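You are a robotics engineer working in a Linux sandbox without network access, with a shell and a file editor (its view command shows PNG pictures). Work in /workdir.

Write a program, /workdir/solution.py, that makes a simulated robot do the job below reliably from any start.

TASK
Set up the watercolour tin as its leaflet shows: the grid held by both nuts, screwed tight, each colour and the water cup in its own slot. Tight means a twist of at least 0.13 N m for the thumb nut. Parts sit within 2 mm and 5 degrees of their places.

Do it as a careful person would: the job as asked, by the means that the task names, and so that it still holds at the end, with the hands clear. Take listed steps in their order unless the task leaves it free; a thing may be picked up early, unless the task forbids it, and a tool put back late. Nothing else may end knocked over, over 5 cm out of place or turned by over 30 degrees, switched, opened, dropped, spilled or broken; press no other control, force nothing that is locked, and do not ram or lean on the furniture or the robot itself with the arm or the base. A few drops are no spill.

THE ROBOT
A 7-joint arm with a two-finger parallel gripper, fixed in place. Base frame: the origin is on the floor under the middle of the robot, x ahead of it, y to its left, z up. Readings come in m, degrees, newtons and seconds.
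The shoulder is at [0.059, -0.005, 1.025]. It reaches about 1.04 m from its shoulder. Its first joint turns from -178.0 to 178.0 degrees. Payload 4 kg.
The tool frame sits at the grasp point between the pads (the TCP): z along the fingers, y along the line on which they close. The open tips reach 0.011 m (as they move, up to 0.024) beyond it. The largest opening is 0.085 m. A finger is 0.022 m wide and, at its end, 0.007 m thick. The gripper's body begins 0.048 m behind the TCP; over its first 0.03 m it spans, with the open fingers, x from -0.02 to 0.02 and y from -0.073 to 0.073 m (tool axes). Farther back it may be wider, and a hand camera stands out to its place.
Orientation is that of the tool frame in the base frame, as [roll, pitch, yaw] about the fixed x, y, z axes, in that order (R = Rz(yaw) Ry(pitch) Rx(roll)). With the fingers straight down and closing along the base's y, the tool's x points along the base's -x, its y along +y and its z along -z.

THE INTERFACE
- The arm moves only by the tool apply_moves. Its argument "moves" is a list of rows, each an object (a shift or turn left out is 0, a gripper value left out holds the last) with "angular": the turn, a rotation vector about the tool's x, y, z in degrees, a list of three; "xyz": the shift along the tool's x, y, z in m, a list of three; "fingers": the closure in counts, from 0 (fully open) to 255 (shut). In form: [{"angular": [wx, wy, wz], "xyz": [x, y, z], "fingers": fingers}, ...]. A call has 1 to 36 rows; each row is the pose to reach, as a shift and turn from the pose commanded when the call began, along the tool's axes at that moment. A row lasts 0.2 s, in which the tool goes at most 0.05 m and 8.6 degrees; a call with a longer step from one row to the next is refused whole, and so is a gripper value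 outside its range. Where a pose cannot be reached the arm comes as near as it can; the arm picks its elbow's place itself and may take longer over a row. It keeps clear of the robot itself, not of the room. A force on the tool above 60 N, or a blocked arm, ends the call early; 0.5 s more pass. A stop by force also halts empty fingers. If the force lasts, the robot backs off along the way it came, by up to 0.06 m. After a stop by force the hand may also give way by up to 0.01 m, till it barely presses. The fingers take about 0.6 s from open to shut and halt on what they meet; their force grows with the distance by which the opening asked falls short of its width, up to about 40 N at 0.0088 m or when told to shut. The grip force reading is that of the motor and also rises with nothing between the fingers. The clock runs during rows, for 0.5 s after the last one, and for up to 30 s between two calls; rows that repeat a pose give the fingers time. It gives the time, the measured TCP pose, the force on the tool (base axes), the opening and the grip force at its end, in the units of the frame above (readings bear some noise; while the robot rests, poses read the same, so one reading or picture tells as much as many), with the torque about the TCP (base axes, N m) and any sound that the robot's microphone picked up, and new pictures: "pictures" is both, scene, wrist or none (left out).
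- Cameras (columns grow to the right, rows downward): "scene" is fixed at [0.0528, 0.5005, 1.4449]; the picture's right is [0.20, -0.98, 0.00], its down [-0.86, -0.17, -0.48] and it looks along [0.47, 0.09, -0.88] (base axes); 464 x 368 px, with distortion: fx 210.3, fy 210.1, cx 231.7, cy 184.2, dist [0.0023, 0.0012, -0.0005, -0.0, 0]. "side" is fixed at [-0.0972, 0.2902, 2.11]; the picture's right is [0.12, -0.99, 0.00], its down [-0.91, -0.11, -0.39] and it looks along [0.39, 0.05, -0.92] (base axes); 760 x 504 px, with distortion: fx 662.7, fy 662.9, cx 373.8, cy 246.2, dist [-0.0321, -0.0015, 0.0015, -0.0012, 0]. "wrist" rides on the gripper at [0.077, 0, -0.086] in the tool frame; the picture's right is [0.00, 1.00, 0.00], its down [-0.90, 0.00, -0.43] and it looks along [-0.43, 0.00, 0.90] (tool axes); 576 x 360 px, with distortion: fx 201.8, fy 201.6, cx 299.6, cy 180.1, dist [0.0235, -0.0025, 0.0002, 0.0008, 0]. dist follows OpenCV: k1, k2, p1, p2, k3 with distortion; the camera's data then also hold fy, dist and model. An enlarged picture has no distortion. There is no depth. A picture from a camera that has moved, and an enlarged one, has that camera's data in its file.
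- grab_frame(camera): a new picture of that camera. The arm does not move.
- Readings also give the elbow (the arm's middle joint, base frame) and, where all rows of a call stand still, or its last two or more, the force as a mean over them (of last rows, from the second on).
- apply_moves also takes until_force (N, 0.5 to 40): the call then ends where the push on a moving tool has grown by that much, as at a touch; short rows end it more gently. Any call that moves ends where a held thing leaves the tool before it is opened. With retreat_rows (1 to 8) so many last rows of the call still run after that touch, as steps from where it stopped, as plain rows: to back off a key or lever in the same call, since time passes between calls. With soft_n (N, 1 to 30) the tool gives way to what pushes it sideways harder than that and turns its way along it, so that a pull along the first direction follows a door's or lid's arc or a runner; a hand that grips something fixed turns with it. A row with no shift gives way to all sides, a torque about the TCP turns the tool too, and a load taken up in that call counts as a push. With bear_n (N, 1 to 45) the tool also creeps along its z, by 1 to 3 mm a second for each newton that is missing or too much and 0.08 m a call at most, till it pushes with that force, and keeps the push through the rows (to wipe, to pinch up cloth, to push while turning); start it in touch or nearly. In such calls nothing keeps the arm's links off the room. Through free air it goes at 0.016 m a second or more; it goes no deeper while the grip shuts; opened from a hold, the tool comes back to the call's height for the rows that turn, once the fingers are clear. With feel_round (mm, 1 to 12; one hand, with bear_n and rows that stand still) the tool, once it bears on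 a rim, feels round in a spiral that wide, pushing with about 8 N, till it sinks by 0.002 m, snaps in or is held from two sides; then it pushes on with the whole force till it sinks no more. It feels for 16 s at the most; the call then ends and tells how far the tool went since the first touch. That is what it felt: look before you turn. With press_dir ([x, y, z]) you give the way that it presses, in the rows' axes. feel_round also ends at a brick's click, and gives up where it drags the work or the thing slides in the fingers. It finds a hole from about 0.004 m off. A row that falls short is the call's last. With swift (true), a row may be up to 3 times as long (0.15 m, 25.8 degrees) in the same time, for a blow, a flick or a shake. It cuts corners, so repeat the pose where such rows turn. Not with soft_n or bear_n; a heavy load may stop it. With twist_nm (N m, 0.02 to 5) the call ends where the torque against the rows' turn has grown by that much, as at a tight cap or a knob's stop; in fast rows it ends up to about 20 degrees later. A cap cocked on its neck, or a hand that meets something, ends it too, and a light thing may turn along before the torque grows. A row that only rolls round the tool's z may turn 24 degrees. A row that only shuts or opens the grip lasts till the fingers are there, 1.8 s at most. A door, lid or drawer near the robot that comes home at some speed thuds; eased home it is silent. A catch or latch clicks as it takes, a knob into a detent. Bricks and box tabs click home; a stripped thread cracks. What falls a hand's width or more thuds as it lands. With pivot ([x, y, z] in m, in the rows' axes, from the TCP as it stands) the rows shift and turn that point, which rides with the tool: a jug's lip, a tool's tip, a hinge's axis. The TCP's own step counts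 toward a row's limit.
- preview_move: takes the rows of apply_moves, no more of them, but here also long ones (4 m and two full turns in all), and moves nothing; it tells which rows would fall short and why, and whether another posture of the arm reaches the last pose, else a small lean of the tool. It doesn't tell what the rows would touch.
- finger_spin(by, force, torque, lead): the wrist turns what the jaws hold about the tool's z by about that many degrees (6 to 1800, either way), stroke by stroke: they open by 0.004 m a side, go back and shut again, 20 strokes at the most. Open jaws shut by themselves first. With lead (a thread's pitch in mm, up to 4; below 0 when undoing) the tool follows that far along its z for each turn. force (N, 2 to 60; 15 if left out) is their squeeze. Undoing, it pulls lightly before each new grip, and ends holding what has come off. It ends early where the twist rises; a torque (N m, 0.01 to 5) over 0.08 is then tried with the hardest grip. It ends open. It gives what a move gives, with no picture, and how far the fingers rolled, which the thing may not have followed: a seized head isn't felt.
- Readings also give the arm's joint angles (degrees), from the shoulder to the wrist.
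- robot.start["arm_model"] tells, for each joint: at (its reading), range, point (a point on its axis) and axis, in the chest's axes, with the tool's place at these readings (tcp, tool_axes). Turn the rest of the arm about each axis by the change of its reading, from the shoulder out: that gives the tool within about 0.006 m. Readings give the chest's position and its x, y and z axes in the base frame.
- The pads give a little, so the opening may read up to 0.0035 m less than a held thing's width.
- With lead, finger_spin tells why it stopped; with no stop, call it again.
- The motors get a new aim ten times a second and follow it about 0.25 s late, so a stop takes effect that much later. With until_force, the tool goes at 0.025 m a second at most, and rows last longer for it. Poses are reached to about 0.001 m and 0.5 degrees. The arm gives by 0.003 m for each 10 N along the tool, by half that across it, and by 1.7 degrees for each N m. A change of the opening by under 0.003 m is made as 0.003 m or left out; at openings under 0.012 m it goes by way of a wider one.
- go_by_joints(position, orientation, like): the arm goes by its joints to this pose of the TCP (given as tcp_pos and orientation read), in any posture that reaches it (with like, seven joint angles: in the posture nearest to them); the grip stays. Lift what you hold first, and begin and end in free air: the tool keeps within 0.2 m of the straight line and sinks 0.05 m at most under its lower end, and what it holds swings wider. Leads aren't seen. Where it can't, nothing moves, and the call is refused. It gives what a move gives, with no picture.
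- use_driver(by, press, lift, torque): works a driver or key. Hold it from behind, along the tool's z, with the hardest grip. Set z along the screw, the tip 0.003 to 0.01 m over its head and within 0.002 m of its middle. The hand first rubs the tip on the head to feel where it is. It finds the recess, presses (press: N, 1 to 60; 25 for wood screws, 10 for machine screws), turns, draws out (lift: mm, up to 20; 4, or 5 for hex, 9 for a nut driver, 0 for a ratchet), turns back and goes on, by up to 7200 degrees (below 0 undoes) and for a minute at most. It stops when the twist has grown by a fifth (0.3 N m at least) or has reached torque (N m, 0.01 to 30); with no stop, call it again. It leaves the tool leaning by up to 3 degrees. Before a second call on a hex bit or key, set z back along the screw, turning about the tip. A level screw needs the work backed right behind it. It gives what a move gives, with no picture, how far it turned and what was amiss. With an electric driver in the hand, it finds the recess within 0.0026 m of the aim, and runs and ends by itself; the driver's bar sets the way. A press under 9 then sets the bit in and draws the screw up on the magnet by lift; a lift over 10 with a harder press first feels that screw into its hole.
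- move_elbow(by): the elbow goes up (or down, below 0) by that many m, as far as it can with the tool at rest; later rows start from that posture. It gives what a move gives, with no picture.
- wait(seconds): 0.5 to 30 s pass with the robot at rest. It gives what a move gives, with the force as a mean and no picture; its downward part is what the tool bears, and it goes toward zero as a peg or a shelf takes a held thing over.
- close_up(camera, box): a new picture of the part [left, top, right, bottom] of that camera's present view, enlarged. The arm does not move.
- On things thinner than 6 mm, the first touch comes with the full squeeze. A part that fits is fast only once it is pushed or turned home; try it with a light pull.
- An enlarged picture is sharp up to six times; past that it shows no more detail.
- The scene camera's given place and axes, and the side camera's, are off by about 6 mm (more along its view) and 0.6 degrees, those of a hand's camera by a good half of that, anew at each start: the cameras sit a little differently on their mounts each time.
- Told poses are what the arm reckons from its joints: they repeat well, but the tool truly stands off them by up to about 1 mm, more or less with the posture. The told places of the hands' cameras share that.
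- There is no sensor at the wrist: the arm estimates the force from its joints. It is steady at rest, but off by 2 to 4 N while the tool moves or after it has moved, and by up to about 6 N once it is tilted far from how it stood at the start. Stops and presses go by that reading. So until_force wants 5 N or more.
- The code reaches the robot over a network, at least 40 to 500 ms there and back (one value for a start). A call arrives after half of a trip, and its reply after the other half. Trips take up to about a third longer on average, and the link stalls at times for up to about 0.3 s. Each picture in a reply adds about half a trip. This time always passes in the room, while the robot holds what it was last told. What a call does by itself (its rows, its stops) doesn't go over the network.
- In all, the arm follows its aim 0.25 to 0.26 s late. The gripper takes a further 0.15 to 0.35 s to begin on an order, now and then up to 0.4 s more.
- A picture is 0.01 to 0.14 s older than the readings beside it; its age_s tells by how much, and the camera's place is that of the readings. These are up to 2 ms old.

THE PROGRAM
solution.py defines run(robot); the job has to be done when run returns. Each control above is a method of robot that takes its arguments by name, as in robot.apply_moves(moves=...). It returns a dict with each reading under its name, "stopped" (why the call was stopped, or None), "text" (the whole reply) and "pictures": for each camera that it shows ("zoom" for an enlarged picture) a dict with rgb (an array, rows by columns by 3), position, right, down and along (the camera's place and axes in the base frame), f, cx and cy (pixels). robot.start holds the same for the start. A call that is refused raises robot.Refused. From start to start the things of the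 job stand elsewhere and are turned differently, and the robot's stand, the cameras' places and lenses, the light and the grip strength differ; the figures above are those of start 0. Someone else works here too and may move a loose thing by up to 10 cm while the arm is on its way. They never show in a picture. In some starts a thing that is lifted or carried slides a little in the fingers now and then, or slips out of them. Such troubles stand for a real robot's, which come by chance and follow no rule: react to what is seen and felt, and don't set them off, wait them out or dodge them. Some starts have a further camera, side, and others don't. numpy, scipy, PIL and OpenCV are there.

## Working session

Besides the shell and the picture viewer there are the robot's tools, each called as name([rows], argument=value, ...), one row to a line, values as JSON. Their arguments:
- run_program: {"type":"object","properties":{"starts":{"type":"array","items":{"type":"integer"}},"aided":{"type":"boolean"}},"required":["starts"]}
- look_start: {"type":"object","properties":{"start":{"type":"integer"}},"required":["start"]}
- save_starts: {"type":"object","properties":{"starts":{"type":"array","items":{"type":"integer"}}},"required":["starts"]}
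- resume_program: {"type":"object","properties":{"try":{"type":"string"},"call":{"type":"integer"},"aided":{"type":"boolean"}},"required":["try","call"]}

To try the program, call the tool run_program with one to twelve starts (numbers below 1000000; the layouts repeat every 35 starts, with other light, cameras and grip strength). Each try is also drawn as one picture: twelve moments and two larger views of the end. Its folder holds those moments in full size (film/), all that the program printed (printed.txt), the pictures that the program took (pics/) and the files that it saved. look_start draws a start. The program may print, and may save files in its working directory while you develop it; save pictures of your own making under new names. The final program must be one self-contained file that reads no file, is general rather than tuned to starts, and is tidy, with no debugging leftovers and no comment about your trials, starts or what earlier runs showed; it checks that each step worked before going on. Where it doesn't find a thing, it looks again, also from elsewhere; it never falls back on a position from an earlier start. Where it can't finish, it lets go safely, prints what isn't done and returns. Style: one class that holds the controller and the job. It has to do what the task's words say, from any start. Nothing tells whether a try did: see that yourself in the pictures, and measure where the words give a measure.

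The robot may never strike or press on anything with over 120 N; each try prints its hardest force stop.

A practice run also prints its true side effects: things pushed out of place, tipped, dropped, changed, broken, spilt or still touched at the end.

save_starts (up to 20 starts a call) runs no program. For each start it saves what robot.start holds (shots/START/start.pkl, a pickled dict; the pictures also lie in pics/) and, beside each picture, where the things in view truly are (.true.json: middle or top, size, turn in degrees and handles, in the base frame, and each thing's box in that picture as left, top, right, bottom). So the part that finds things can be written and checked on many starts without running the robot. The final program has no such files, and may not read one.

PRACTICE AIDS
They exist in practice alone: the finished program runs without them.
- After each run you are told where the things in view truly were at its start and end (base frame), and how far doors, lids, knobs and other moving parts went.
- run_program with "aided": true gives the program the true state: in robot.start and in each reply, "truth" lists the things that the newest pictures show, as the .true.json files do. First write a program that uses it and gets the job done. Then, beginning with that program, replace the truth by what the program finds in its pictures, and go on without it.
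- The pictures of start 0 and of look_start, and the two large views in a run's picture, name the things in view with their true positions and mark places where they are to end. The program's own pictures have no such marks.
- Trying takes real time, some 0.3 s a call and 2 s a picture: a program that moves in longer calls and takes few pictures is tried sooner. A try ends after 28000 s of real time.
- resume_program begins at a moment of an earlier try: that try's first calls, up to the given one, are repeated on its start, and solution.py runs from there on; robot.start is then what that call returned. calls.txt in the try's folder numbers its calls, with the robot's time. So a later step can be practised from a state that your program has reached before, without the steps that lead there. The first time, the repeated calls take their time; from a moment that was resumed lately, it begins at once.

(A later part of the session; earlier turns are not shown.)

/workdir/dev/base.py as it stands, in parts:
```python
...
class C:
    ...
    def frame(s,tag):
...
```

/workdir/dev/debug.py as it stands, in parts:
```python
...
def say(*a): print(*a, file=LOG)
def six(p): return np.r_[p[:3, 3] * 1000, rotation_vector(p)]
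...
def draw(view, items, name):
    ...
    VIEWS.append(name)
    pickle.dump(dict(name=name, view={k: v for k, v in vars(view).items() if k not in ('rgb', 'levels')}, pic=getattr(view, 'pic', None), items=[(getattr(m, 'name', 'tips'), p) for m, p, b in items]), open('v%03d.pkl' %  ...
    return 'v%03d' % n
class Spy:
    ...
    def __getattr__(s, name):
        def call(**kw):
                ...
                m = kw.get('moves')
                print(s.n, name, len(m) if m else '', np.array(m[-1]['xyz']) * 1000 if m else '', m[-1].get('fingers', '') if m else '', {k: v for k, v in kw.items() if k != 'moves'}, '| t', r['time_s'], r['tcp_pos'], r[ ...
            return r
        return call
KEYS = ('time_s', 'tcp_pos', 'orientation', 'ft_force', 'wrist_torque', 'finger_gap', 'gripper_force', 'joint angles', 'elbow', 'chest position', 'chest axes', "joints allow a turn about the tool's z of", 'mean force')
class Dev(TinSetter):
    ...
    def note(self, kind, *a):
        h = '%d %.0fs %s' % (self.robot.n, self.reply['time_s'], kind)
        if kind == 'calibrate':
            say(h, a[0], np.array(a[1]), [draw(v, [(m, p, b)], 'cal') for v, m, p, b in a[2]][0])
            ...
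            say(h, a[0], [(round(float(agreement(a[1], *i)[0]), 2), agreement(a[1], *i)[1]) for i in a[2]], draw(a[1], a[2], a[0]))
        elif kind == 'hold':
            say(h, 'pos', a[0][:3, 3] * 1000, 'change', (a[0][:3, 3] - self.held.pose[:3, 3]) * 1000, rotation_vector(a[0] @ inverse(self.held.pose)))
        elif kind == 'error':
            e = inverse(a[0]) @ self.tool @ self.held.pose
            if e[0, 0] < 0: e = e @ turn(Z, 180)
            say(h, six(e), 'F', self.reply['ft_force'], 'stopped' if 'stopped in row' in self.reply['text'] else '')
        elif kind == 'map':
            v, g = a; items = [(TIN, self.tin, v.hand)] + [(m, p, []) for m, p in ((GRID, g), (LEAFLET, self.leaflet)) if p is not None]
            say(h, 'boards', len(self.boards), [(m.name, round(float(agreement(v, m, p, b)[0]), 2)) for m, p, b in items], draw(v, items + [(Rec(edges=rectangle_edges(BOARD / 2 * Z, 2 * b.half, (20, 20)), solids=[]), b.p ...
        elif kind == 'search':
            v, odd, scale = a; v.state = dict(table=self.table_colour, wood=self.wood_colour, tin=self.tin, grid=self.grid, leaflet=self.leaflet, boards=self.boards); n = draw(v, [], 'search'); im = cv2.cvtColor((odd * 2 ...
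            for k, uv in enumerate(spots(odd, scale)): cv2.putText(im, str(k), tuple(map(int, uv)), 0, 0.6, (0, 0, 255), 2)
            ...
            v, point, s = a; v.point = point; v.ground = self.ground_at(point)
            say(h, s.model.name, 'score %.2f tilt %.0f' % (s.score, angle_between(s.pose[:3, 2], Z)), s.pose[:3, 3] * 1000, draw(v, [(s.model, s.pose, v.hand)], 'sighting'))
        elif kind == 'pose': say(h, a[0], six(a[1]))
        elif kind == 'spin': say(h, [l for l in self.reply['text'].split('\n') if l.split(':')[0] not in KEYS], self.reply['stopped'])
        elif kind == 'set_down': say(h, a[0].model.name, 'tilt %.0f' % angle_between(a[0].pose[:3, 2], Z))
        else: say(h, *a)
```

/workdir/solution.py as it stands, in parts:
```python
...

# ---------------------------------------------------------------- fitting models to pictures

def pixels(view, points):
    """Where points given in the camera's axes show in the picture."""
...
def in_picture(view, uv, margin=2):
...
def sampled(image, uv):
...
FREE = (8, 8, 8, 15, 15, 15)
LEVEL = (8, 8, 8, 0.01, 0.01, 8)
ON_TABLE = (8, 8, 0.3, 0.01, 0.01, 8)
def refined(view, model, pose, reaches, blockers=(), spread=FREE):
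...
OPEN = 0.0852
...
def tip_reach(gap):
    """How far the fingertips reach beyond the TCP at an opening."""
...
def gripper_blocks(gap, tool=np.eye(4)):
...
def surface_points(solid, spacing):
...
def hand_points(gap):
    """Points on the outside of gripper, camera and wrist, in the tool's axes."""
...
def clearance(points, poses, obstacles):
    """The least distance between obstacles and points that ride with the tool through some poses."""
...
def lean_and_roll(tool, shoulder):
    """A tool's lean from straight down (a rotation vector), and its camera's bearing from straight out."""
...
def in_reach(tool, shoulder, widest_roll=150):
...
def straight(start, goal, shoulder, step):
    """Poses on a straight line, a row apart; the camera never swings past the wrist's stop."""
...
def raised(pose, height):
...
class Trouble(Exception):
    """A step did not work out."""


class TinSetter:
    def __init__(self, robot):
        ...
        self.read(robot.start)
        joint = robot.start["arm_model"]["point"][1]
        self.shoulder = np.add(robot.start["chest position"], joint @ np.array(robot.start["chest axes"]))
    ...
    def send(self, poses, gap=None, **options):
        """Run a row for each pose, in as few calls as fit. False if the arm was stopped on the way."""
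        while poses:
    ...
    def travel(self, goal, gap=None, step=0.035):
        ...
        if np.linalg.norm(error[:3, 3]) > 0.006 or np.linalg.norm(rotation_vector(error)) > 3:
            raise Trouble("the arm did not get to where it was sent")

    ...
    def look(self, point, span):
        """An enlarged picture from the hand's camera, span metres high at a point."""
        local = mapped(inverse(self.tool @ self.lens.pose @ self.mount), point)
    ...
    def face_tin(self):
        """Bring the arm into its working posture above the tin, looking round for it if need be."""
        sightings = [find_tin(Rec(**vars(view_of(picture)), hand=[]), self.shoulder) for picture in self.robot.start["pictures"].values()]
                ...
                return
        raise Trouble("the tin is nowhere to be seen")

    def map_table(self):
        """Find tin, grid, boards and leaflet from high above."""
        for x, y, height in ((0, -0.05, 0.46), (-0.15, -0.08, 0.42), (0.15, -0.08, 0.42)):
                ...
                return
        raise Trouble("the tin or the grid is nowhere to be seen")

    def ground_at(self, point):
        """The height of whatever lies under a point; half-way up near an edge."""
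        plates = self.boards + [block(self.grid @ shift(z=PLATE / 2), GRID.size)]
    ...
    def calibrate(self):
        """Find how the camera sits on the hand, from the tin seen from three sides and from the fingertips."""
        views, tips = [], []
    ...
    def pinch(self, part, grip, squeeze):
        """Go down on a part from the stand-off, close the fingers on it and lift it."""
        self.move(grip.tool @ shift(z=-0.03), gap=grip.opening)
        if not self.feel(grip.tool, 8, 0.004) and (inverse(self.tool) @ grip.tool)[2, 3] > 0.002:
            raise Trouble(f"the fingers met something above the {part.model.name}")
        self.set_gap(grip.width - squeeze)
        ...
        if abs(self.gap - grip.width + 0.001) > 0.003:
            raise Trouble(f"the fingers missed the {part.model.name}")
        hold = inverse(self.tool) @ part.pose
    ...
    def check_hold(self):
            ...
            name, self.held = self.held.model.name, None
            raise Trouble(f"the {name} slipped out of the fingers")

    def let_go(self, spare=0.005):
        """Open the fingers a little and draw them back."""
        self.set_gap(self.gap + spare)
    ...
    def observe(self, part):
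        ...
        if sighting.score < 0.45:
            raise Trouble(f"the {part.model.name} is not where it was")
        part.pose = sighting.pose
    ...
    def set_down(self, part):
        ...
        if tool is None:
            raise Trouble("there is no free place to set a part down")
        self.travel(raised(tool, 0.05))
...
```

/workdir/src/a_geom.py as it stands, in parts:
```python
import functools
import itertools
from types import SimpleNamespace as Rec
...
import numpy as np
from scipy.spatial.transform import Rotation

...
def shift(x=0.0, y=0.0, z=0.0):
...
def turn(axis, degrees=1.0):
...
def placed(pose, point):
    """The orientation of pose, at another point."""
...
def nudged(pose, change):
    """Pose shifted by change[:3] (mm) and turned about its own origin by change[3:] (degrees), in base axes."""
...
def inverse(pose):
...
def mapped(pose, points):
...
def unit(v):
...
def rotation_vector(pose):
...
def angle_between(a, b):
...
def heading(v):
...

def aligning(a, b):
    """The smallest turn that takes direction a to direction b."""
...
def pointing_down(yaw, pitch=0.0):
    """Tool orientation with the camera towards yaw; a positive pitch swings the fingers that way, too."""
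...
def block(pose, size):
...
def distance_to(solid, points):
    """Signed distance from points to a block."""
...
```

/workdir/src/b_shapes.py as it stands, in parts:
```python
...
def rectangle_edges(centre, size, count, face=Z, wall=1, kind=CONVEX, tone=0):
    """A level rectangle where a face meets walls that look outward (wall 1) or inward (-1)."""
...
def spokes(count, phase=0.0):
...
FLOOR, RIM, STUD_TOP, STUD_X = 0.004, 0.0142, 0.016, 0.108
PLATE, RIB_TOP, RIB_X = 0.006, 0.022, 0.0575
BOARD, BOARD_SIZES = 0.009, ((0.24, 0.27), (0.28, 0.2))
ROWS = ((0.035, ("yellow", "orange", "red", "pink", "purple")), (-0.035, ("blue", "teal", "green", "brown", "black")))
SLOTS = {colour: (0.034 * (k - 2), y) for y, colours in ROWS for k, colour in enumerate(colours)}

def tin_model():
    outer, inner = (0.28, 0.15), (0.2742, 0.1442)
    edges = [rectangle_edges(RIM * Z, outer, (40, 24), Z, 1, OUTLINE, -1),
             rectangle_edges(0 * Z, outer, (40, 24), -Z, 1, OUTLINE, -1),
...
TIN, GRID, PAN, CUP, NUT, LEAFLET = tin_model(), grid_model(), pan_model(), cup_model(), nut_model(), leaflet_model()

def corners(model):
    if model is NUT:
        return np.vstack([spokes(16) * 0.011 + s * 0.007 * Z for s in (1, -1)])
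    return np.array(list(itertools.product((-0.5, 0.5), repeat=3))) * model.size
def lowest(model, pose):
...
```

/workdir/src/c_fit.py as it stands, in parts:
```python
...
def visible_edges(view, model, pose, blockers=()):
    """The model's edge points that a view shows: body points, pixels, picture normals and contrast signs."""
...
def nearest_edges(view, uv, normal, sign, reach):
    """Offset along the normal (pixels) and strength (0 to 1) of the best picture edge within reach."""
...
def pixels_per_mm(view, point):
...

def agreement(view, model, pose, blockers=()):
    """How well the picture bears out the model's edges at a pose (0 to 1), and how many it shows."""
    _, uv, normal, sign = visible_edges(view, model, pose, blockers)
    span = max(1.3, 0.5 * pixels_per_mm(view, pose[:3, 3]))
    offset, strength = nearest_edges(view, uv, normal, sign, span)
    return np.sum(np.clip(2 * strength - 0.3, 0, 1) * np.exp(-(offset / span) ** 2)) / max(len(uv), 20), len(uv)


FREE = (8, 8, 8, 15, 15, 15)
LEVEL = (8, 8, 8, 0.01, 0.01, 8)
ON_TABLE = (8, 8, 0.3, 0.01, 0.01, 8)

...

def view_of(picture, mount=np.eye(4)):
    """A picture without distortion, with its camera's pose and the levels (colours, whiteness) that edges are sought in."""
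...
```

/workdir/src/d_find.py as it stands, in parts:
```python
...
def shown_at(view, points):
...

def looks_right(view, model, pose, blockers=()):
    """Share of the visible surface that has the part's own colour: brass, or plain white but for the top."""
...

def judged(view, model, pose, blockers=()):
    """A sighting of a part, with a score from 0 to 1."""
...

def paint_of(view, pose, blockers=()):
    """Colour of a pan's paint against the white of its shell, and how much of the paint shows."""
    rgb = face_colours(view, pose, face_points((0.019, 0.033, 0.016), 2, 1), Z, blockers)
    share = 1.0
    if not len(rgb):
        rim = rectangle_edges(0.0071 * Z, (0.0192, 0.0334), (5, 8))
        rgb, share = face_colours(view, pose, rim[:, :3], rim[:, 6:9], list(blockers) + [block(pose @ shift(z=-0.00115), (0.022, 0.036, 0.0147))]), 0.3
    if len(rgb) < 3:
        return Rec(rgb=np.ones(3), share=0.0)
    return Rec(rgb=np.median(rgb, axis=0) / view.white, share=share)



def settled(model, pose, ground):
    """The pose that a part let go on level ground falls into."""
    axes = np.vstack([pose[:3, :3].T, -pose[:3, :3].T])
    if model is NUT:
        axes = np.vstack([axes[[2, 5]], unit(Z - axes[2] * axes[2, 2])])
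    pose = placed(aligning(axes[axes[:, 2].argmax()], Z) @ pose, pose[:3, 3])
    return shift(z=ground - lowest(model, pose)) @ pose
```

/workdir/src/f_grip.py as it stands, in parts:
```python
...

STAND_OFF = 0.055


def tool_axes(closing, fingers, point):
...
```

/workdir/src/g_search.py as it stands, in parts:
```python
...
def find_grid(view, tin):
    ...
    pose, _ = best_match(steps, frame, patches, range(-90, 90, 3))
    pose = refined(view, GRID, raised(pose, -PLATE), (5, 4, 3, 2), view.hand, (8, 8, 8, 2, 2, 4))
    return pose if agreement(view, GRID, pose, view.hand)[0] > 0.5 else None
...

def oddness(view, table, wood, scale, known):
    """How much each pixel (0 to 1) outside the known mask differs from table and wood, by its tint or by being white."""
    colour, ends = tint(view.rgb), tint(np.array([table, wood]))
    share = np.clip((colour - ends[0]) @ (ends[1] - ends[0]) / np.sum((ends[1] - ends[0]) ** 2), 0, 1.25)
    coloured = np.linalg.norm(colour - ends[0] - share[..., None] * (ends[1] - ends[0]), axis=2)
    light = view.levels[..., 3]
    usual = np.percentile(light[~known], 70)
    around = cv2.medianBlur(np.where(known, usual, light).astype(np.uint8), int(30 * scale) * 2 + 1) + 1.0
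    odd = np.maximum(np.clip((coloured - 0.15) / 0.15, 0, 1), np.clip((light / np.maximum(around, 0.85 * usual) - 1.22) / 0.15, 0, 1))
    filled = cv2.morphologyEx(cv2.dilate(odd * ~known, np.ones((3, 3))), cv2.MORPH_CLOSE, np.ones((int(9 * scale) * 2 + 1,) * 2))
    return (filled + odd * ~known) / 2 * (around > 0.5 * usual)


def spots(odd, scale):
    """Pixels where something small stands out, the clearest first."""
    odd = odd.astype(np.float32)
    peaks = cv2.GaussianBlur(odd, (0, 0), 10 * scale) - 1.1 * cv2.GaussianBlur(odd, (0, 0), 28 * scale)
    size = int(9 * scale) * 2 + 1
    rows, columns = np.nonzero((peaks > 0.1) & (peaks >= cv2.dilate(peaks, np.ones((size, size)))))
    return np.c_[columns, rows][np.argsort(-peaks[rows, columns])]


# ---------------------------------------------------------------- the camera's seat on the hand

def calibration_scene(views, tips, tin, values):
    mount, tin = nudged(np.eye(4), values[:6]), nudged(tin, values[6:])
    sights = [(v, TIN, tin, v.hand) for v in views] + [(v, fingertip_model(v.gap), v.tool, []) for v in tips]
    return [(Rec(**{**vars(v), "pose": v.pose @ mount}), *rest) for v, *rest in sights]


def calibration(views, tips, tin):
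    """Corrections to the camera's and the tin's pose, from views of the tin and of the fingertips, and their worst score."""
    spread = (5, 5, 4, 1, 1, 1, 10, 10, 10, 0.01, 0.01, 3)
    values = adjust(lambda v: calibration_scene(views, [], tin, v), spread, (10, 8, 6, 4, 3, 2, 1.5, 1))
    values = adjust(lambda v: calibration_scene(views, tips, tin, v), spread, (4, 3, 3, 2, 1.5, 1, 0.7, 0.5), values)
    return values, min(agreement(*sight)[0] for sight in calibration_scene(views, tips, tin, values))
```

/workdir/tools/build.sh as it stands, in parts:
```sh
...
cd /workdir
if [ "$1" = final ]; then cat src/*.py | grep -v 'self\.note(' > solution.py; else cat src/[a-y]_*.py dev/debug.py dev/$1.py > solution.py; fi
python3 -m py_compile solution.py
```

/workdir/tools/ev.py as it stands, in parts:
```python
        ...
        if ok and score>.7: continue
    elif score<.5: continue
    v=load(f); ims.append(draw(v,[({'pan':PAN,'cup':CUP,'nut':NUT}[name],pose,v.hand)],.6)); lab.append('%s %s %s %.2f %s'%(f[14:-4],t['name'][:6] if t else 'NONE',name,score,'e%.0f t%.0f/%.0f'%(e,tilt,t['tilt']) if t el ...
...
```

```bash
cd /workdir; python3 - <<'E'
import re
p='src/c_fit.py'; s=open(p).read()
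old=s[s.index("def agreement("):s.index("FREE = ")]
new='''def agreement(view, model, pose, blockers=()):
    """How well the picture bears out the model's edges at a pose (0 to 1). Edges that overlap there count once."""
    _, uv, normal, sign = visible_edges(view, model, pose, blockers)
    scale = pixels_per_mm(view, pose[:3, 3])
    span = max(1.3, 0.5 * scale)
    offset, strength = nearest_edges(view, uv, normal, sign, span)
    weight = 1 / np.exp(-np.sum((uv[:, None] - uv) ** 2, axis=2) / (2.5 * scale) ** 2).sum(1)
    return weight @ (np.clip(2 * strength - 0.3, 0, 1) * np.exp(-(offset / span) ** 2)) / max(weight.sum(), 8)


'''
s=s.replace(old,new)
old=s[s.index("def view_of("):]
new='''def view_of(picture):
    """A picture without distortion, with its camera's pose and the levels (colours, whiteness) that show edges."""
    rgb, centre = np.ascontiguousarray(picture["rgb"]), np.array([picture["cx"], picture["cy"]])
    if "dist" in picture:
        lens = np.array([[picture["f"], 0, centre[0]], [0, picture["fy"], centre[1]], [0, 0, 1]])
        ideal = np.array([[picture["f"], 0, centre[0]], [0, picture["f"], centre[1]], [0, 0, 1]])
        rgb = cv2.undistort(rgb, lens, np.asarray(picture["dist"], float), None, ideal)
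    pose = shift(*picture["position"])
    pose[:3, :3] = Rotation.from_matrix(np.c_[picture["right"], picture["down"], picture["along"]]).as_matrix()
    smooth = cv2.GaussianBlur(rgb.astype(np.float32), (0, 0), 0.7)
    return Rec(rgb=smooth, levels=np.dstack([smooth, smooth.min(2)]), f=picture["f"], centre=centre, pose=pose, hand=[])
'''
s=s.replace(old,new); open(p,'w').write(s)
for p in ('src/d_find.py','src/g_search.py','src/y_job.py','dev/debug.py','tools/t4.py','tools/t6.py'):
    s=open(p).read()
    s=re.sub(r'(agreement\((?:[^()]|\([^()]*\))*\))\[0\]',r'\1',s)
    s=s.replace("(round(float(agreement(a[1], *i)), 2), agreement(a[1], *i)[1])","round(float(agreement(a[1], *i)), 2)")
    open(p,'w').write(s)
p='src/d_find.py'; s=open(p).read()
old=s[s.index("def looks_right("):s.index("def judged(")]
new='''def looks_like_brass(view, pose, blockers):
    """Share of a nut's visible surface that has its colour."""
    ring = spokes(16)
    points = np.vstack([ring * 0.011, ring * 0.007 + 0.007 * Z, ring * 0.007 - 0.007 * Z])
    rgb = face_colours(view, pose, points, np.vstack([ring, ring * 0 + Z, ring * 0 - Z]), blockers)
    good = (saturation(rgb / view.white) > 0.45) & (rgb[:, 0] > 0.85 * rgb[:, 1]) & (rgb[:, 1] > 0.45 * rgb[:, 0])
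    return np.append(good, True).mean()


def looks_like_plastic(view, model, pose, blockers):
    """How well a pan's or the cup's faces look as they should: plain white but for the top, and bright from above."""
    shares, weights, bright = [1.0], [0.01], 1.0
    pose, size = pose @ model.solids[0].pose, 2 * model.solids[0].half
    dimmest = min(0.52 * view.white.min(), 1.25 * np.percentile(view.levels[::8, ::8, 3], 75))
    for axis, sign in itertools.product(range(3), (1, -1)):
        normal = sign * np.eye(3)[axis]
        rgb = face_colours(view, pose, face_points(size, axis, sign), normal, blockers)
        border = face_colours(view, pose, face_border(size, axis, sign), normal, blockers).min(1)
        if len(rgb) and len(border):
            plain = np.mean((saturation(rgb / view.white) < 0.36) & (rgb.min(1) > 0.72 * np.percentile(border, 70))
                            & (rgb.max(1) > 40))
            shares.append(plain if (axis, sign) != (2, 1) else 1 - plain * (0.6 if model is PAN else 0.2))
            weights.append(len(rgb) * unit(view.pose[:3, 3] - pose[:3, 3]) @ pose[:3, :3] @ normal)
            if sign * pose[2, axis] == np.abs(pose[2, :3]).max():
                bright = np.clip((np.median(border) / dimmest - 0.7) / 0.3, 0, 1)
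    return bright * np.average(shares, weights=weights)


'''
s=s.replace(old,new)
s=s.replace("""    score = agreement(view, model, pose, blockers) * (0.3 + 0.7 * looks_right(view, model, pose, blockers))
""","""    looks = looks_like_brass(view, pose, blockers) if model is NUT else looks_like_plastic(view, model, pose, blockers)
    score = agreement(view, model, pose, blockers) * (0.25 + 0.75 * looks)
""")
open(p,'w').write(s)
E
grep -n "agreement" src/*.py dev/debug.py | cut -c1-170; sed -i 's/elif score<.5/elif score<.4/' tools/ev.py; time python3 tools/ev.py 'runs/013*' 15
```

```text
src/c_fit.py:99:def agreement(view, model, pose, blockers=()):
src/d_find.py:119:    score = agreement(view, model, pose, blockers) * (0.25 + 0.75 * looks)
src/g_search.py:33:            best = max(best, (agreement(view, TIN, pose, view.hand), facing(pose, shoulder)), key=lambda b: b[0])
src/g_search.py:80:    return pose if agreement(view, GRID, pose, view.hand) > 0.5 else None
src/g_search.py:155:    return values, min(agreement(*sight) for sight in calibration_scene(views, tips, tin, values))
src/y_job.py:149:            if agreement(view, TIN, tin, view.hand) < 0.6:
dev/debug.py:41:            say(h, a[0], [round(float(agreement(a[1], *i)), 2) for i in a[2]], draw(a[1], a[2], a[0]))
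dev/debug.py:50:            say(h, 'boards', len(self.boards), [(m.name, round(float(agreement(v, m, p, b)), 2)) for m, p, b in items], draw(v, items + [(Rec(edges=rectan
pos 70 ok 68 [0.58 0.69 0.81 0.9  0.94] neg [0.45 0.43 0.43 0.39 0.39 0.38 0.36 0.36 0.35 0.35 0.34 0.34] cpu 1.5 shown 10
real	2m17.112s
user	4m9.744s
sys	0m3.195s
```

View /workdir/view/m1.png

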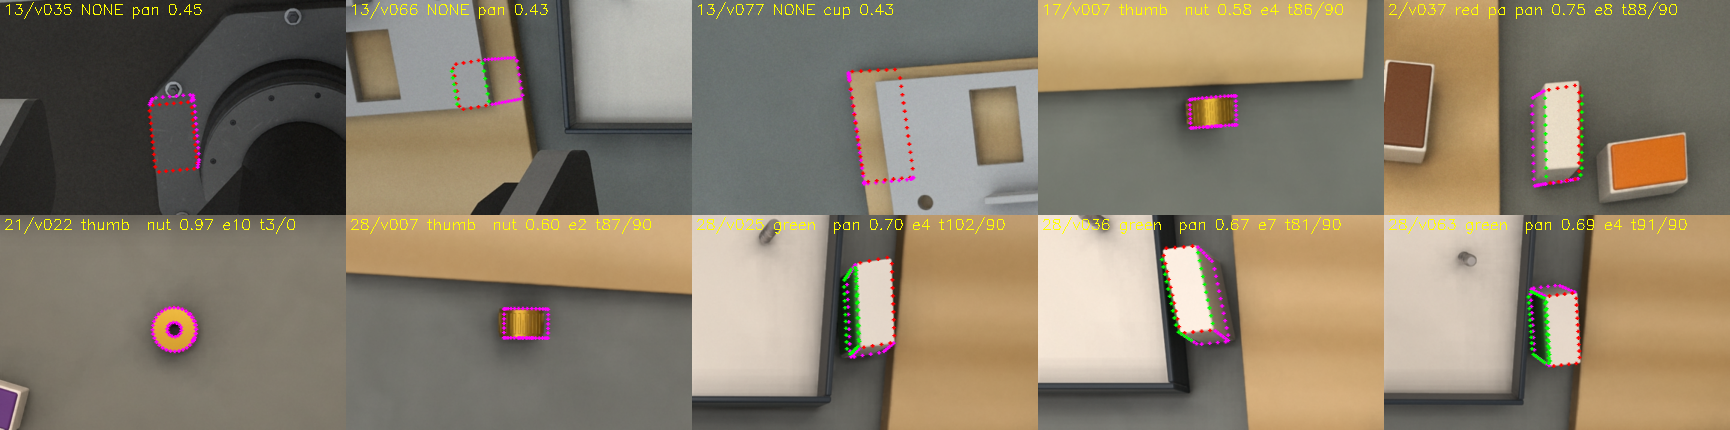

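```bash
cd /workdir; cut -c1-200 runs/011_start0/log.txt | sed -n 2,62p; grep -n "finger_spin" runs/011_start0/moves.txt | cut -c1-330 | head -4
```

```text
15 31s fit grid [(0.97, 186)] v005
18 37s pinch grid final cost 2 open 0.018 gap 0.0040 f 36 lean/roll [0. 0. 0.] -118.0 err [-0.08 -0.33  0.49 -0.2   0.1  -0.01]
22 43s hold pos [-57.14  -0.02  32.28] change [ 0.33 -0.02 -0.17] [ 0.04  0.01 -0.27]
22 43s fit held grid [(0.94, 118), (1.0, 32)] v006
24 45s hold pos [-57.37  -0.28  32.04] change [-0.23 -0.26 -0.24] [ 0.   -0.04  0.  ]
24 45s fit held grid [(0.96, 117), (1.0, 30)] v007
25 46s error [-1.05  0.37 14.32  0.04 -0.07 -0.19] F [1.3, -0.4, 0.3] 
26 49s error [ 0.67  0.45 -0.48  0.14  0.03 -0.19] F [-0.4, -0.6, 3.6] 
30 56s fit seated grid [(0.85, 434), (0.91, 285)] v008
30 56s pose grid in tin [ 0.78  0.56  5.19 -0.1  -0.06 -0.19]
32 60s observe nut score 0.94 tilt 1 moved [-0.37 -0.08 -1.58] low 747.2  v009
35 67s pinch nut final cost 0 open 0.036 gap 0.0220 f 21 lean/roll [-0. -1.  0.] -37.0 err [-0.27  0.23  0.19  0.14 -0.03 -0.15]
39 72s hold pos [-0.22  0.1  19.19] change [-0.5  0.1 -1. ] [ 1.22 -1.58 -0.09]
39 72s pose grid change [ 0.73  0.29  0.24  0.   -0.    0.03]
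39 72s fit held nut [(0.95, 68), (0.83, 33)] v010
40 74s error [-0.23  0.3   4.18 -0.02  0.32 50.33] F [0.7, 0.0, 0.6] 
41 76s error [-0.72 -0.89 -0.62 -0.06  0.23 50.42] F [-1.5, -2.6, 0.9] stopped
42 137s spin ['fingers rolled: 880.0', 'strokes: 6'] None
42 137s error [ 0.66  3.03 -3.21  1.47 -2.94 69.82] F [0.8, -0.7, 1.6] 
43 208s spin ['fingers rolled: 900.0', 'strokes: 6'] None
43 208s error [ 0.39  2.71 -5.91  1.56 -2.54 68.92] F [0.9, -2.0, 1.9] 
44 258s spin ['fingers rolled: 412.0', 'strokes: 5', 'stopped: the twist at the wrist rose to the torque asked for'] the twist at the wrist rose to the torque asked for
44 258s error [ 0.31  1.77 -7.32 -0.57  0.6  76.03] F [1.3, 0.1, 0.1] 
47 261s observe nut score 0.90 tilt 1 moved [1.48 1.13 0.42] low 749.9  v011
47 261s pose nut in grid [-107.71    1.84   13.43   -0.81   -0.51   41.62]
49 264s observe nut score 0.93 tilt 0 moved [-0.51  0.1  -0.51] low 739.5  v012
52 271s pinch nut final cost 0 open 0.036 gap 0.0204 f 17 lean/roll [0. 0. 0.] 20.0 err [-0.27  0.42 -0.34  0.01 -0.    0.05]
56 276s hold pos [-0.05 -0.13 20.62] change [-0.32 -0.13 -0.09] [ 0.17 -0.45  0.  ]
56 276s pose grid change [ 0.59 -0.46  0.29 -0.    0.   -0.4 ]
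56 276s fit held nut [(0.96, 51), (0.83, 34)] v013
57 278s error [-0.3   0.62  3.23  0.06  0.13 11.98] F [0.5, -1.2, 0.1] 
58 280s error [-0.52 -0.01 -0.67  0.06  0.12 12.48] F [0.0, -1.3, 1.0] stopped
59 341s spin ['fingers rolled: 910.0', 'strokes: 6'] None
59 341s error [-0.49  0.47 -3.76  0.63 -0.63  2.38] F [0.1, -1.6, 1.3] 
60 411s spin ['fingers rolled: 890.0', 'strokes: 6'] None
60 411s error [-0.05 -0.16 -5.37 -0.02 -0.62 11.88] F [0.5, 0.0, 1.0] 
61 459s spin ['fingers rolled: 373.0', 'strokes: 5', 'stopped: the twist at the wrist rose to the torque asked for'] the twist at the wrist rose to the torque asked for
61 459s error [-0.46  0.07 -6.97 -0.59  0.03 -8.02] F [-0.2, -1.5, 1.1] 
64 462s observe nut score 0.90 tilt 1 moved [-0.18  0.32 -0.63] low 749.4  v014
64 462s pose nut in grid [107.65   0.11  12.37   0.9    0.2   44.56]
66 465s observe pan score 0.97 tilt 1 moved [-1.13  0.02  0.29] low 748.6 [153.87 128.95  44.37] v015
69 472s pinch pan transfer cost 90 open 0.050 gap 0.0360 f 22 lean/roll [-0. -5.  0.] -34.0 err [ 0.12 -0.27  0.38  0.15  0.4   0.06]
73 481s set_down pan tilt 0
77 488s observe pan score 0.92 tilt 0 moved [ 1.14  1.8  -0.01] low 748.7 [168.78 139.26  14.82] v016
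80 495s pinch pan final cost 0 open 0.036 gap 0.0220 f 23 lean/roll [-0.  0.  0.] 90.0 err [ 0.56  0.11  0.32  0.08  0.36 -0.21]
84 503s hold pos [ 0.41  0.22 22.61] change [ 1.12  0.22 -0.94] [-0.1  -0.25 -0.95]
84 503s pose grid change [ 0.74  0.95 -0.23  0.    0.    0.06]
84 503s fit held pan [(0.83, 70), (0.8, 73)] v017
85 504s error [ 0.28 -0.33  9.91 -0.21 -0.05 -0.05] F [-0.4, -1.9, 0.8] 
86 506s error [ 0.22  0.41  1.02  0.18 -0.25 -0.06] F [-1.2, -4.0, 4.5] 
90 513s observe pan score 0.93 tilt 0 moved [-0.86 -0.39  0.25] low 739.6 [186.26  99.2   31.16] v018
93 520s pinch pan final cost 0 open 0.036 gap 0.0220 f 23 lean/roll [-0.  0.  0.] -9.0 err [ 0.29 -0.01 -0.08  0.42 -0.4  -0.07]
97 525s hold pos [ 0.22  0.28 23.79] change [ 0.34  0.28 -0.16] [ 0.    0.53 -0.81]
97 525s pose grid change [ 0.05 -0.44 -0.2   0.    0.   -0.02]
97 525s fit held pan [(0.81, 70), (0.8, 77)] v019
98 527s error [ 0.12 -0.3  10.39  0.22 -0.03 -0.07] F [-0.2, -0.1, -0.3] 
99 529s error [ 0.13  0.26  0.59 -0.18  0.28 -0.07] F [-0.5, -1.5, 0.2] stopped
103 536s observe pan score 0.97 tilt 1 moved [-0.48  0.25  0.31] low 748.6 [119.37  31.08  28.  ] v020
106 542s pinch pan transfer cost 90 open 0.050 gap 0.0360 f 23 lean/roll [ 4. -4.  0.] 5.0 err [ 0.22 -0.34  0.01 -0.03 -0.   -0.12]
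110 551s set_down pan tilt 0
114 558s observe pan score 0.94 tilt 0 moved [-0.78  0.38 -0.1 ] low 748.6 [160.35  60.2   59.19] v021
31:42 finger_spin    {'by': 1800, 'force': 15, 'torque': 0.2, 'lead': 1.0} | t 137.2 [0.3553, 0.5722, 0.7786] [-178.9, 0.4, -114.1] F [0.8, -0.7, 1.6] T [0.11, 0.08, -0.02] gap 0.0316 0.1 q [  75   62   28   59  -26   64 -163]  ['fingers rolled: 880.0', 'strokes: 6']
32:43 finger_spin    {'by': 1800, 'force': 15, 'torque': 0.2, 'lead': 1.0} | t 207.8 [0.355, 0.5721, 0.7759] [-179.3, 0.4, -115.0] F [0.9, -2.0, 1.9] T [0.25, 0.26, -0.12] gap 0.0316 0.0 q [  75   62   29   59  -27   64 -163]  ['fingers rolled: 900.0', 'strokes: 6']
33:44 finger_spin    {'by': 1800, 'force': 15, 'torque': 0.2, 'lead': 1.0} | t 257.7 [0.3542, 0.5718, 0.7745] [179.2, -0.8, 72.1] F [1.3, 0.1, 0.1] T [0.03, 0.15, -0.08] gap 0.0316 0.1 q [ 58  61 -12  59  13  61   2] the twist at the wrist rose to the torque asked for ['fingers rolled: 412.0', 'strokes: 5', 'stopped: the twist a
45:59 finger_spin    {'by': 1800, 'force': 15, 'torque': 0.2, 'lead': 1.0} | t 341.3 [0.5087, 0.4211, 0.78] [-179.6, 0.2, -144.2] F [0.1, -1.6, 1.3] T [0.24, 0.09, 0.03] gap 0.0316 0.1 q [  60   60   36   67  -34   63 -167]  ['fingers rolled: 910.0', 'strokes: 6']
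```

```bash
cd /workdir; python3 - <<'E'
p='src/a_geom.py'; s=open(p).read()
s=s.replace("import functools\n","import collections\nimport functools\n").replace("from scipy.spatial","from scipy.optimize import linear_sum_assignment\nfrom scipy.spatial")
open(p,'w').write(s)

p='src/b_shapes.py'; s=open(p).read()
old=s[s.index('ROWS = ('):s.index('\n\ndef tin_model')]
new='''PAINTS = {"yellow pan": (0.82, 0.69, 0.14), "orange pan": (0.85, 0.46, 0.15), "red pan": (0.68, 0.18, 0.16),
          "pink pan": (0.87, 0.45, 0.60), "purple pan": (0.38, 0.23, 0.51), "blue pan": (0.24, 0.32, 0.65),
          "teal pan": (0.22, 0.56, 0.60), "green pan": (0.24, 0.48, 0.24), "brown pan": (0.40, 0.26, 0.18),
          "black pan": (0.15, 0.14, 0.14)}
SLOTS = {name: (0.034 * (k % 5 - 2), 0.035 if k < 5 else -0.035) for k, name in enumerate(PAINTS)}
'''
s=s.replace(old,new)
s=s.replace('''

def corners(model):''','''
# The leaflet's steps after the grid, in their order, with each part's place in the grid's axes.
PLACES = {"left nut": Rec(model=NUT, pose=shift(-STUD_X, 0, PLATE + 0.007)),
          "right nut": Rec(model=NUT, pose=shift(STUD_X, 0, PLATE + 0.007)),
          **{name: Rec(model=PAN, pose=shift(x, y, PAN.size[2] / 2)) for name, (x, y) in SLOTS.items()},
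          "water cup": Rec(model=CUP, pose=shift(z=CUP.size[2] / 2))}


def body_of(model, pose, margin=0.0):
    """A thing as a block."""
    return block(pose @ shift(z=model.size[2] / 2 * (model is GRID or model is TIN)), model.size + margin)


def corners(model):''')
open(p,'w').write(s)

p='src/d_find.py'; s=open(p).read()
old=s[s.index('def paint_of('):s.index('def settled(')]
new='''def paint_of(view, pose, blockers=()):
    """Colour of a pan's paint against white, and how far (0 to 1) this view of it can be trusted."""
    rgb = face_colours(view, pose, face_points((0.019, 0.033, 0.016), 2, 1), Z, blockers)
    trust = 1.0 if pose[2, 2] > 0.7 else 0.5
    if not len(rgb):
        rim, shell = rectangle_edges(0.0071 * Z, (0.0192, 0.0334), (5, 8)), PAN.solids[0]
        rgb = face_colours(view, pose, rim[:, :3], rim[:, 6:9], [*blockers, block(pose @ shell.pose, 2 * shell.half)])
        trust = 0.2
    if len(rgb) < 3:
        return Rec(rgb=np.ones(3), trust=0.0)
    return Rec(rgb=np.median(rgb, axis=0) / view.white, trust=trust)


def paint_mismatch(paint, name):
    """How unlike its name some paint is. Gloss adds white and shade dims it, so mainly its hue counts."""
    seen, known = (np.subtract(rgb, np.mean(rgb)) for rgb in (paint.rgb, PAINTS[name]))
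    gains = np.geomspace(0.15, 1.6, 30)
    errors = np.sum((seen - gains[:, None] * known) ** 2, axis=1) / (0.02 + 0.12 * np.linalg.norm(seen)) ** 2
    return paint.trust * np.log1p(np.min(errors + (np.log(gains) * paint.trust ** 2 / 0.25) ** 2))


def rested(view, part, supports):
    """A part's pose, slid along the line of sight till it rests on something."""
    ray = part.pose[:3, 3] - view.pose[:3, 3]
    points = corners(NUT) if part.model is NUT else surface_points(body_of(part.model, np.eye(4)), 0.006)

    def misfit(share):
        gap = clearance(points, [shift(*share * ray) @ part.pose], supports)
        return (share / 0.012) ** 2 + 4 * np.log1p((gap / 0.001) ** 2)

    return shift(*min(np.linspace(-0.04, 0.04, 41), key=misfit) * ray) @ part.pose


'''
s=s.replace(old,new); open(p,'w').write(s)

p='src/g_search.py'; s=open(p).read()
old=s[s.index('def oddness('):s.index('# ---------------------------------------------------------------- the camera')]
new='''def oddness(view, table, wood, scale, known):
    """How much each pixel (0 to 1) differs from table and wood, by its tint or by being white."""
    colour, (first, second) = tint(view.rgb), tint(np.array([table, wood]))
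    share = np.clip((colour - first) @ (second - first) / np.sum((second - first) ** 2), 0, 1.25)
    coloured = np.linalg.norm(colour - first - share[..., None] * (second - first), axis=2)
    light = view.levels[..., 3]
    usual = np.percentile(light[~known], 70)
    around = cv2.medianBlur(np.where(known, usual, light).astype(np.uint8), int(30 * scale) * 2 + 1) + 1.0
    odd = np.maximum((coloured - 0.15) / 0.15, (light / np.maximum(around, 0.85 * usual) - 1.22) / 0.15)
    return np.clip(odd, 0, 1) * (around > 0.5 * usual)


def changes(view, frame, earlier, scale):
    """How much each pixel (0 to 1) differs from an earlier picture of what lies round a frame."""
    uv = np.dstack(np.meshgrid(np.arange(view.rgb.shape[1]), np.arange(view.rgb.shape[0])))
    points = mapped(earlier.frame @ inverse(frame), ground_point(view, uv, frame[2, 3] + PLATE))
    now, before = np.log(view.rgb + 10), np.log(sampled(earlier.rgb, shown_at(earlier, points)) + 10)
    before += np.median(now - before)
    slack = np.ones((int(1.5 * scale) * 2 + 1,) * 2)
    excess = np.maximum(now - cv2.dilate(before, slack), cv2.erode(before, slack) - now).max(2)
    return np.clip((excess - 0.05) / 0.07, 0, 1)


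def spots(odd, scale):
    """Pixels where something small stands out, the clearest first; scale is in pixels per mm."""
    odd, window = odd.astype(np.float32), np.ones((int(9 * scale) * 2 + 1,) * 2)
    odd = (odd + cv2.morphologyEx(cv2.dilate(odd, np.ones((3, 3))), cv2.MORPH_CLOSE, window)) / 2
    peaks = cv2.GaussianBlur(odd, (0, 0), 10 * scale) - 1.1 * cv2.GaussianBlur(odd, (0, 0), 28 * scale)
    rows, columns = np.nonzero((peaks > 0.1) & (peaks >= cv2.dilate(peaks, window)))
    return np.c_[columns, rows][np.argsort(-peaks[rows, columns])]


def ground_colours(view, tin):
    """The colours of the table and of the boards."""
    plan = plan_of(view, tin)[130:230, 100:600].reshape(-1, 3)
    wooden = woodiness(plan, view.white) > 0.5
    plain = ~wooden & (plan.max(1) > 0.25 * view.white.max()) & (plan.min(1) < 0.62 * view.white.min())
    return np.median(plan[plain], axis=0), np.median(plan[wooden], axis=0)


'''
s=s.replace(old,new)
s=s.replace("(5, 4, 3, 2), view.hand, (8, 8, 8, 2, 2, 4))","(6, 5, 4, 3, 2), view.hand, (8, 8, 12, 5, 5, 4))")
open(p,'w').write(s)
E
cat > src/y_job.py <<'E'


# ---------------------------------------------------------------- the controller and the job

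SURE, LIKELY = 0.65, 0.5
TRIES = 6
NUT_TORQUE, NUT_PITCH = 0.22, 1.0


class Trouble(Exception):
    """A step did not work out."""


class TinSetter:
    def __init__(self, robot):
        self.robot = robot
        self.read(robot.start)
        joint = robot.start["arm_model"]["point"][1]
        self.shoulder = np.add(robot.start["chest position"], joint @ np.array(robot.start["chest axes"]))
        wide = view_of(robot.start["pictures"]["wrist"])
        self.lens = Rec(f=wide.f, centre=wide.centre, size=np.array(wide.rgb.shape[1::-1]),
                        pose=inverse(self.tool) @ wide.pose, calibrated=False)
        self.white = self.grounds = self.empty_grid = None
        self.tin = self.grid = self.leaflet = self.held = None
        self.boards, self.parts = [], []
        self.placed, self.done = set(), set()

    # ------------------------------------------------------------ arm, fingers and camera

    def read(self, reply):
        self.reply, self.gap = reply, reply["finger_gap"]
        self.tool = shift(*reply["tcp_pos"])
        self.tool[:3, :3] = Rotation.from_euler("xyz", reply["orientation"], degrees=True).as_matrix()

    def send(self, poses, gap=None, **options):
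        """Run a row for each pose, in as few calls as fit. False if the arm was stopped on the way."""
        while poses:
            count = 36 if len(poses) <= 36 else 20
            steps = [inverse(self.tool) @ pose for pose in poses[:count]]
            count = next((k for k, s in enumerate(steps) if k and np.linalg.norm(rotation_vector(s)) > 160), count)
            fingers = {} if gap is None else {"fingers": int(np.clip(round((OPEN - gap) * 3000), 0, 255))}
            rows = [dict(xyz=s[:3, 3].tolist(), angular=rotation_vector(s).tolist(), **fingers) for s in steps[:count]]
            self.read(self.robot.apply_moves(moves=rows, **options))
            poses = poses[count:]
            if self.held and self.gap < self.held.gap - 0.0025:
                name, self.held = self.held.model.name, None
                raise Trouble(f"the {name} slipped out of the fingers")
            if self.reply["stopped"] or "stopped in row" in self.reply["text"]:
                return False
        return True

    def follow(self, path, gap=None):
        """Go along a path through free air and come to rest at its end."""
        self.send(path + path[-1:] * 2, gap)
        if not close_to(self.tool, path[-1], 0.006, 3):
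            raise Trouble("the arm did not get to where it was sent")

    def move(self, goal, gap=None):
        self.follow(straight(self.tool, goal, self.shoulder, 0.02), gap)

    def feel(self, goal, force=6, step=0.002):
        """Go towards a pose gently, till something is touched. Gives the height that is left."""
        self.send(straight(self.tool, goal, self.shoulder, step), until_force=force)
        return self.tool[2, 3] - goal[2, 3]

    def set_gap(self, gap):
        self.send([self.tool] * 3, gap)

    def lift(self, height):
        self.send([raised(self.tool, share * height) for share in (0.08, 0.25, 0.5, 0.8, 1)])

    def travel(self, goal, gap=None, step=0.035):
        """Go to a pose by the first of several routes that keeps clear of everything known."""
        points, obstacles = hand_points(round(self.gap, 3)), self.obstacles()
        if self.held:
            points = np.vstack([points, surface_points(body_of(self.held.model, self.held.pose), 0.012)])
        least = min(0.008, 0.8 * clearance(points, [self.tool, goal], obstacles))
        routes = []
        for rise, pull in ((0, 0), (0.04, 0), (0.04, 0.08), (0.1, 0.08), (0.1, 0.16), (0.2, 0.2)):
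            stops = [self.tool] + [self.drawn_in(p, rise, pull) for p in (self.tool, goal) if rise] + [goal]
            path = [p for a, b in zip(stops, stops[1:]) for p in straight(a, b, self.shoulder, step)]
            routes.append((clearance(points, path, obstacles), path))
            if routes[-1][0] >= least:
                break
        self.follow(max(routes, key=lambda route: route[0])[1], gap)

    def drawn_in(self, pose, rise, pull):
        outward = (pose[:3, 3] - self.shoulder) * (1, 1, 0)
        pull = np.clip(np.linalg.norm(outward) - 0.36, 0, pull)
        return placed(pose, pose[:3, 3] + rise * Z - pull * unit(outward))

    def viewed(self, picture):
        view = view_of(picture)
        view.pose, view.white = self.tool @ self.lens.pose, self.white
        view.tool, view.gap, view.hand = self.tool, self.gap, gripper_blocks(self.gap, self.tool)
        return view

    def look(self, point, span):
        """An enlarged picture from the hand's camera, span metres high at a point."""
        lens, local = self.lens, mapped(inverse(self.tool @ self.lens.pose), point)
        half = lens.size / 2 * np.clip(span * lens.f / local[2] / lens.size[1], 1 / 6, 0.95)
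        middle = np.clip(pixels(lens, local), half, lens.size - half)
        box = np.r_[np.ceil(middle - half), np.floor(middle + half)].astype(int).tolist()
        return self.viewed(self.robot.close_up(camera="wrist", box=box)["pictures"]["zoom"])

    def overview(self):
        return self.viewed(self.robot.grab_frame(camera="wrist")["pictures"]["wrist"])

    def go_above(self, x, y, height, yaw=90, pitch=15):
        """Put the camera above a point given in the tin's axes, with the fingers open."""
        tool = self.tin @ pointing_down(yaw, pitch)
        self.travel(placed(tool, mapped(self.tin, (x, y, height)) - tool[:3, :3] @ self.lens.pose[:3, 3]), OPEN)

    def look_into_tin(self):
        self.go_above(0, 0, 0.24)
        return self.look(self.tin[:3, 3], 0.2)

    # ------------------------------------------------------------ what is in the way

    def placed_parts(self, but=None, margin=0.0):
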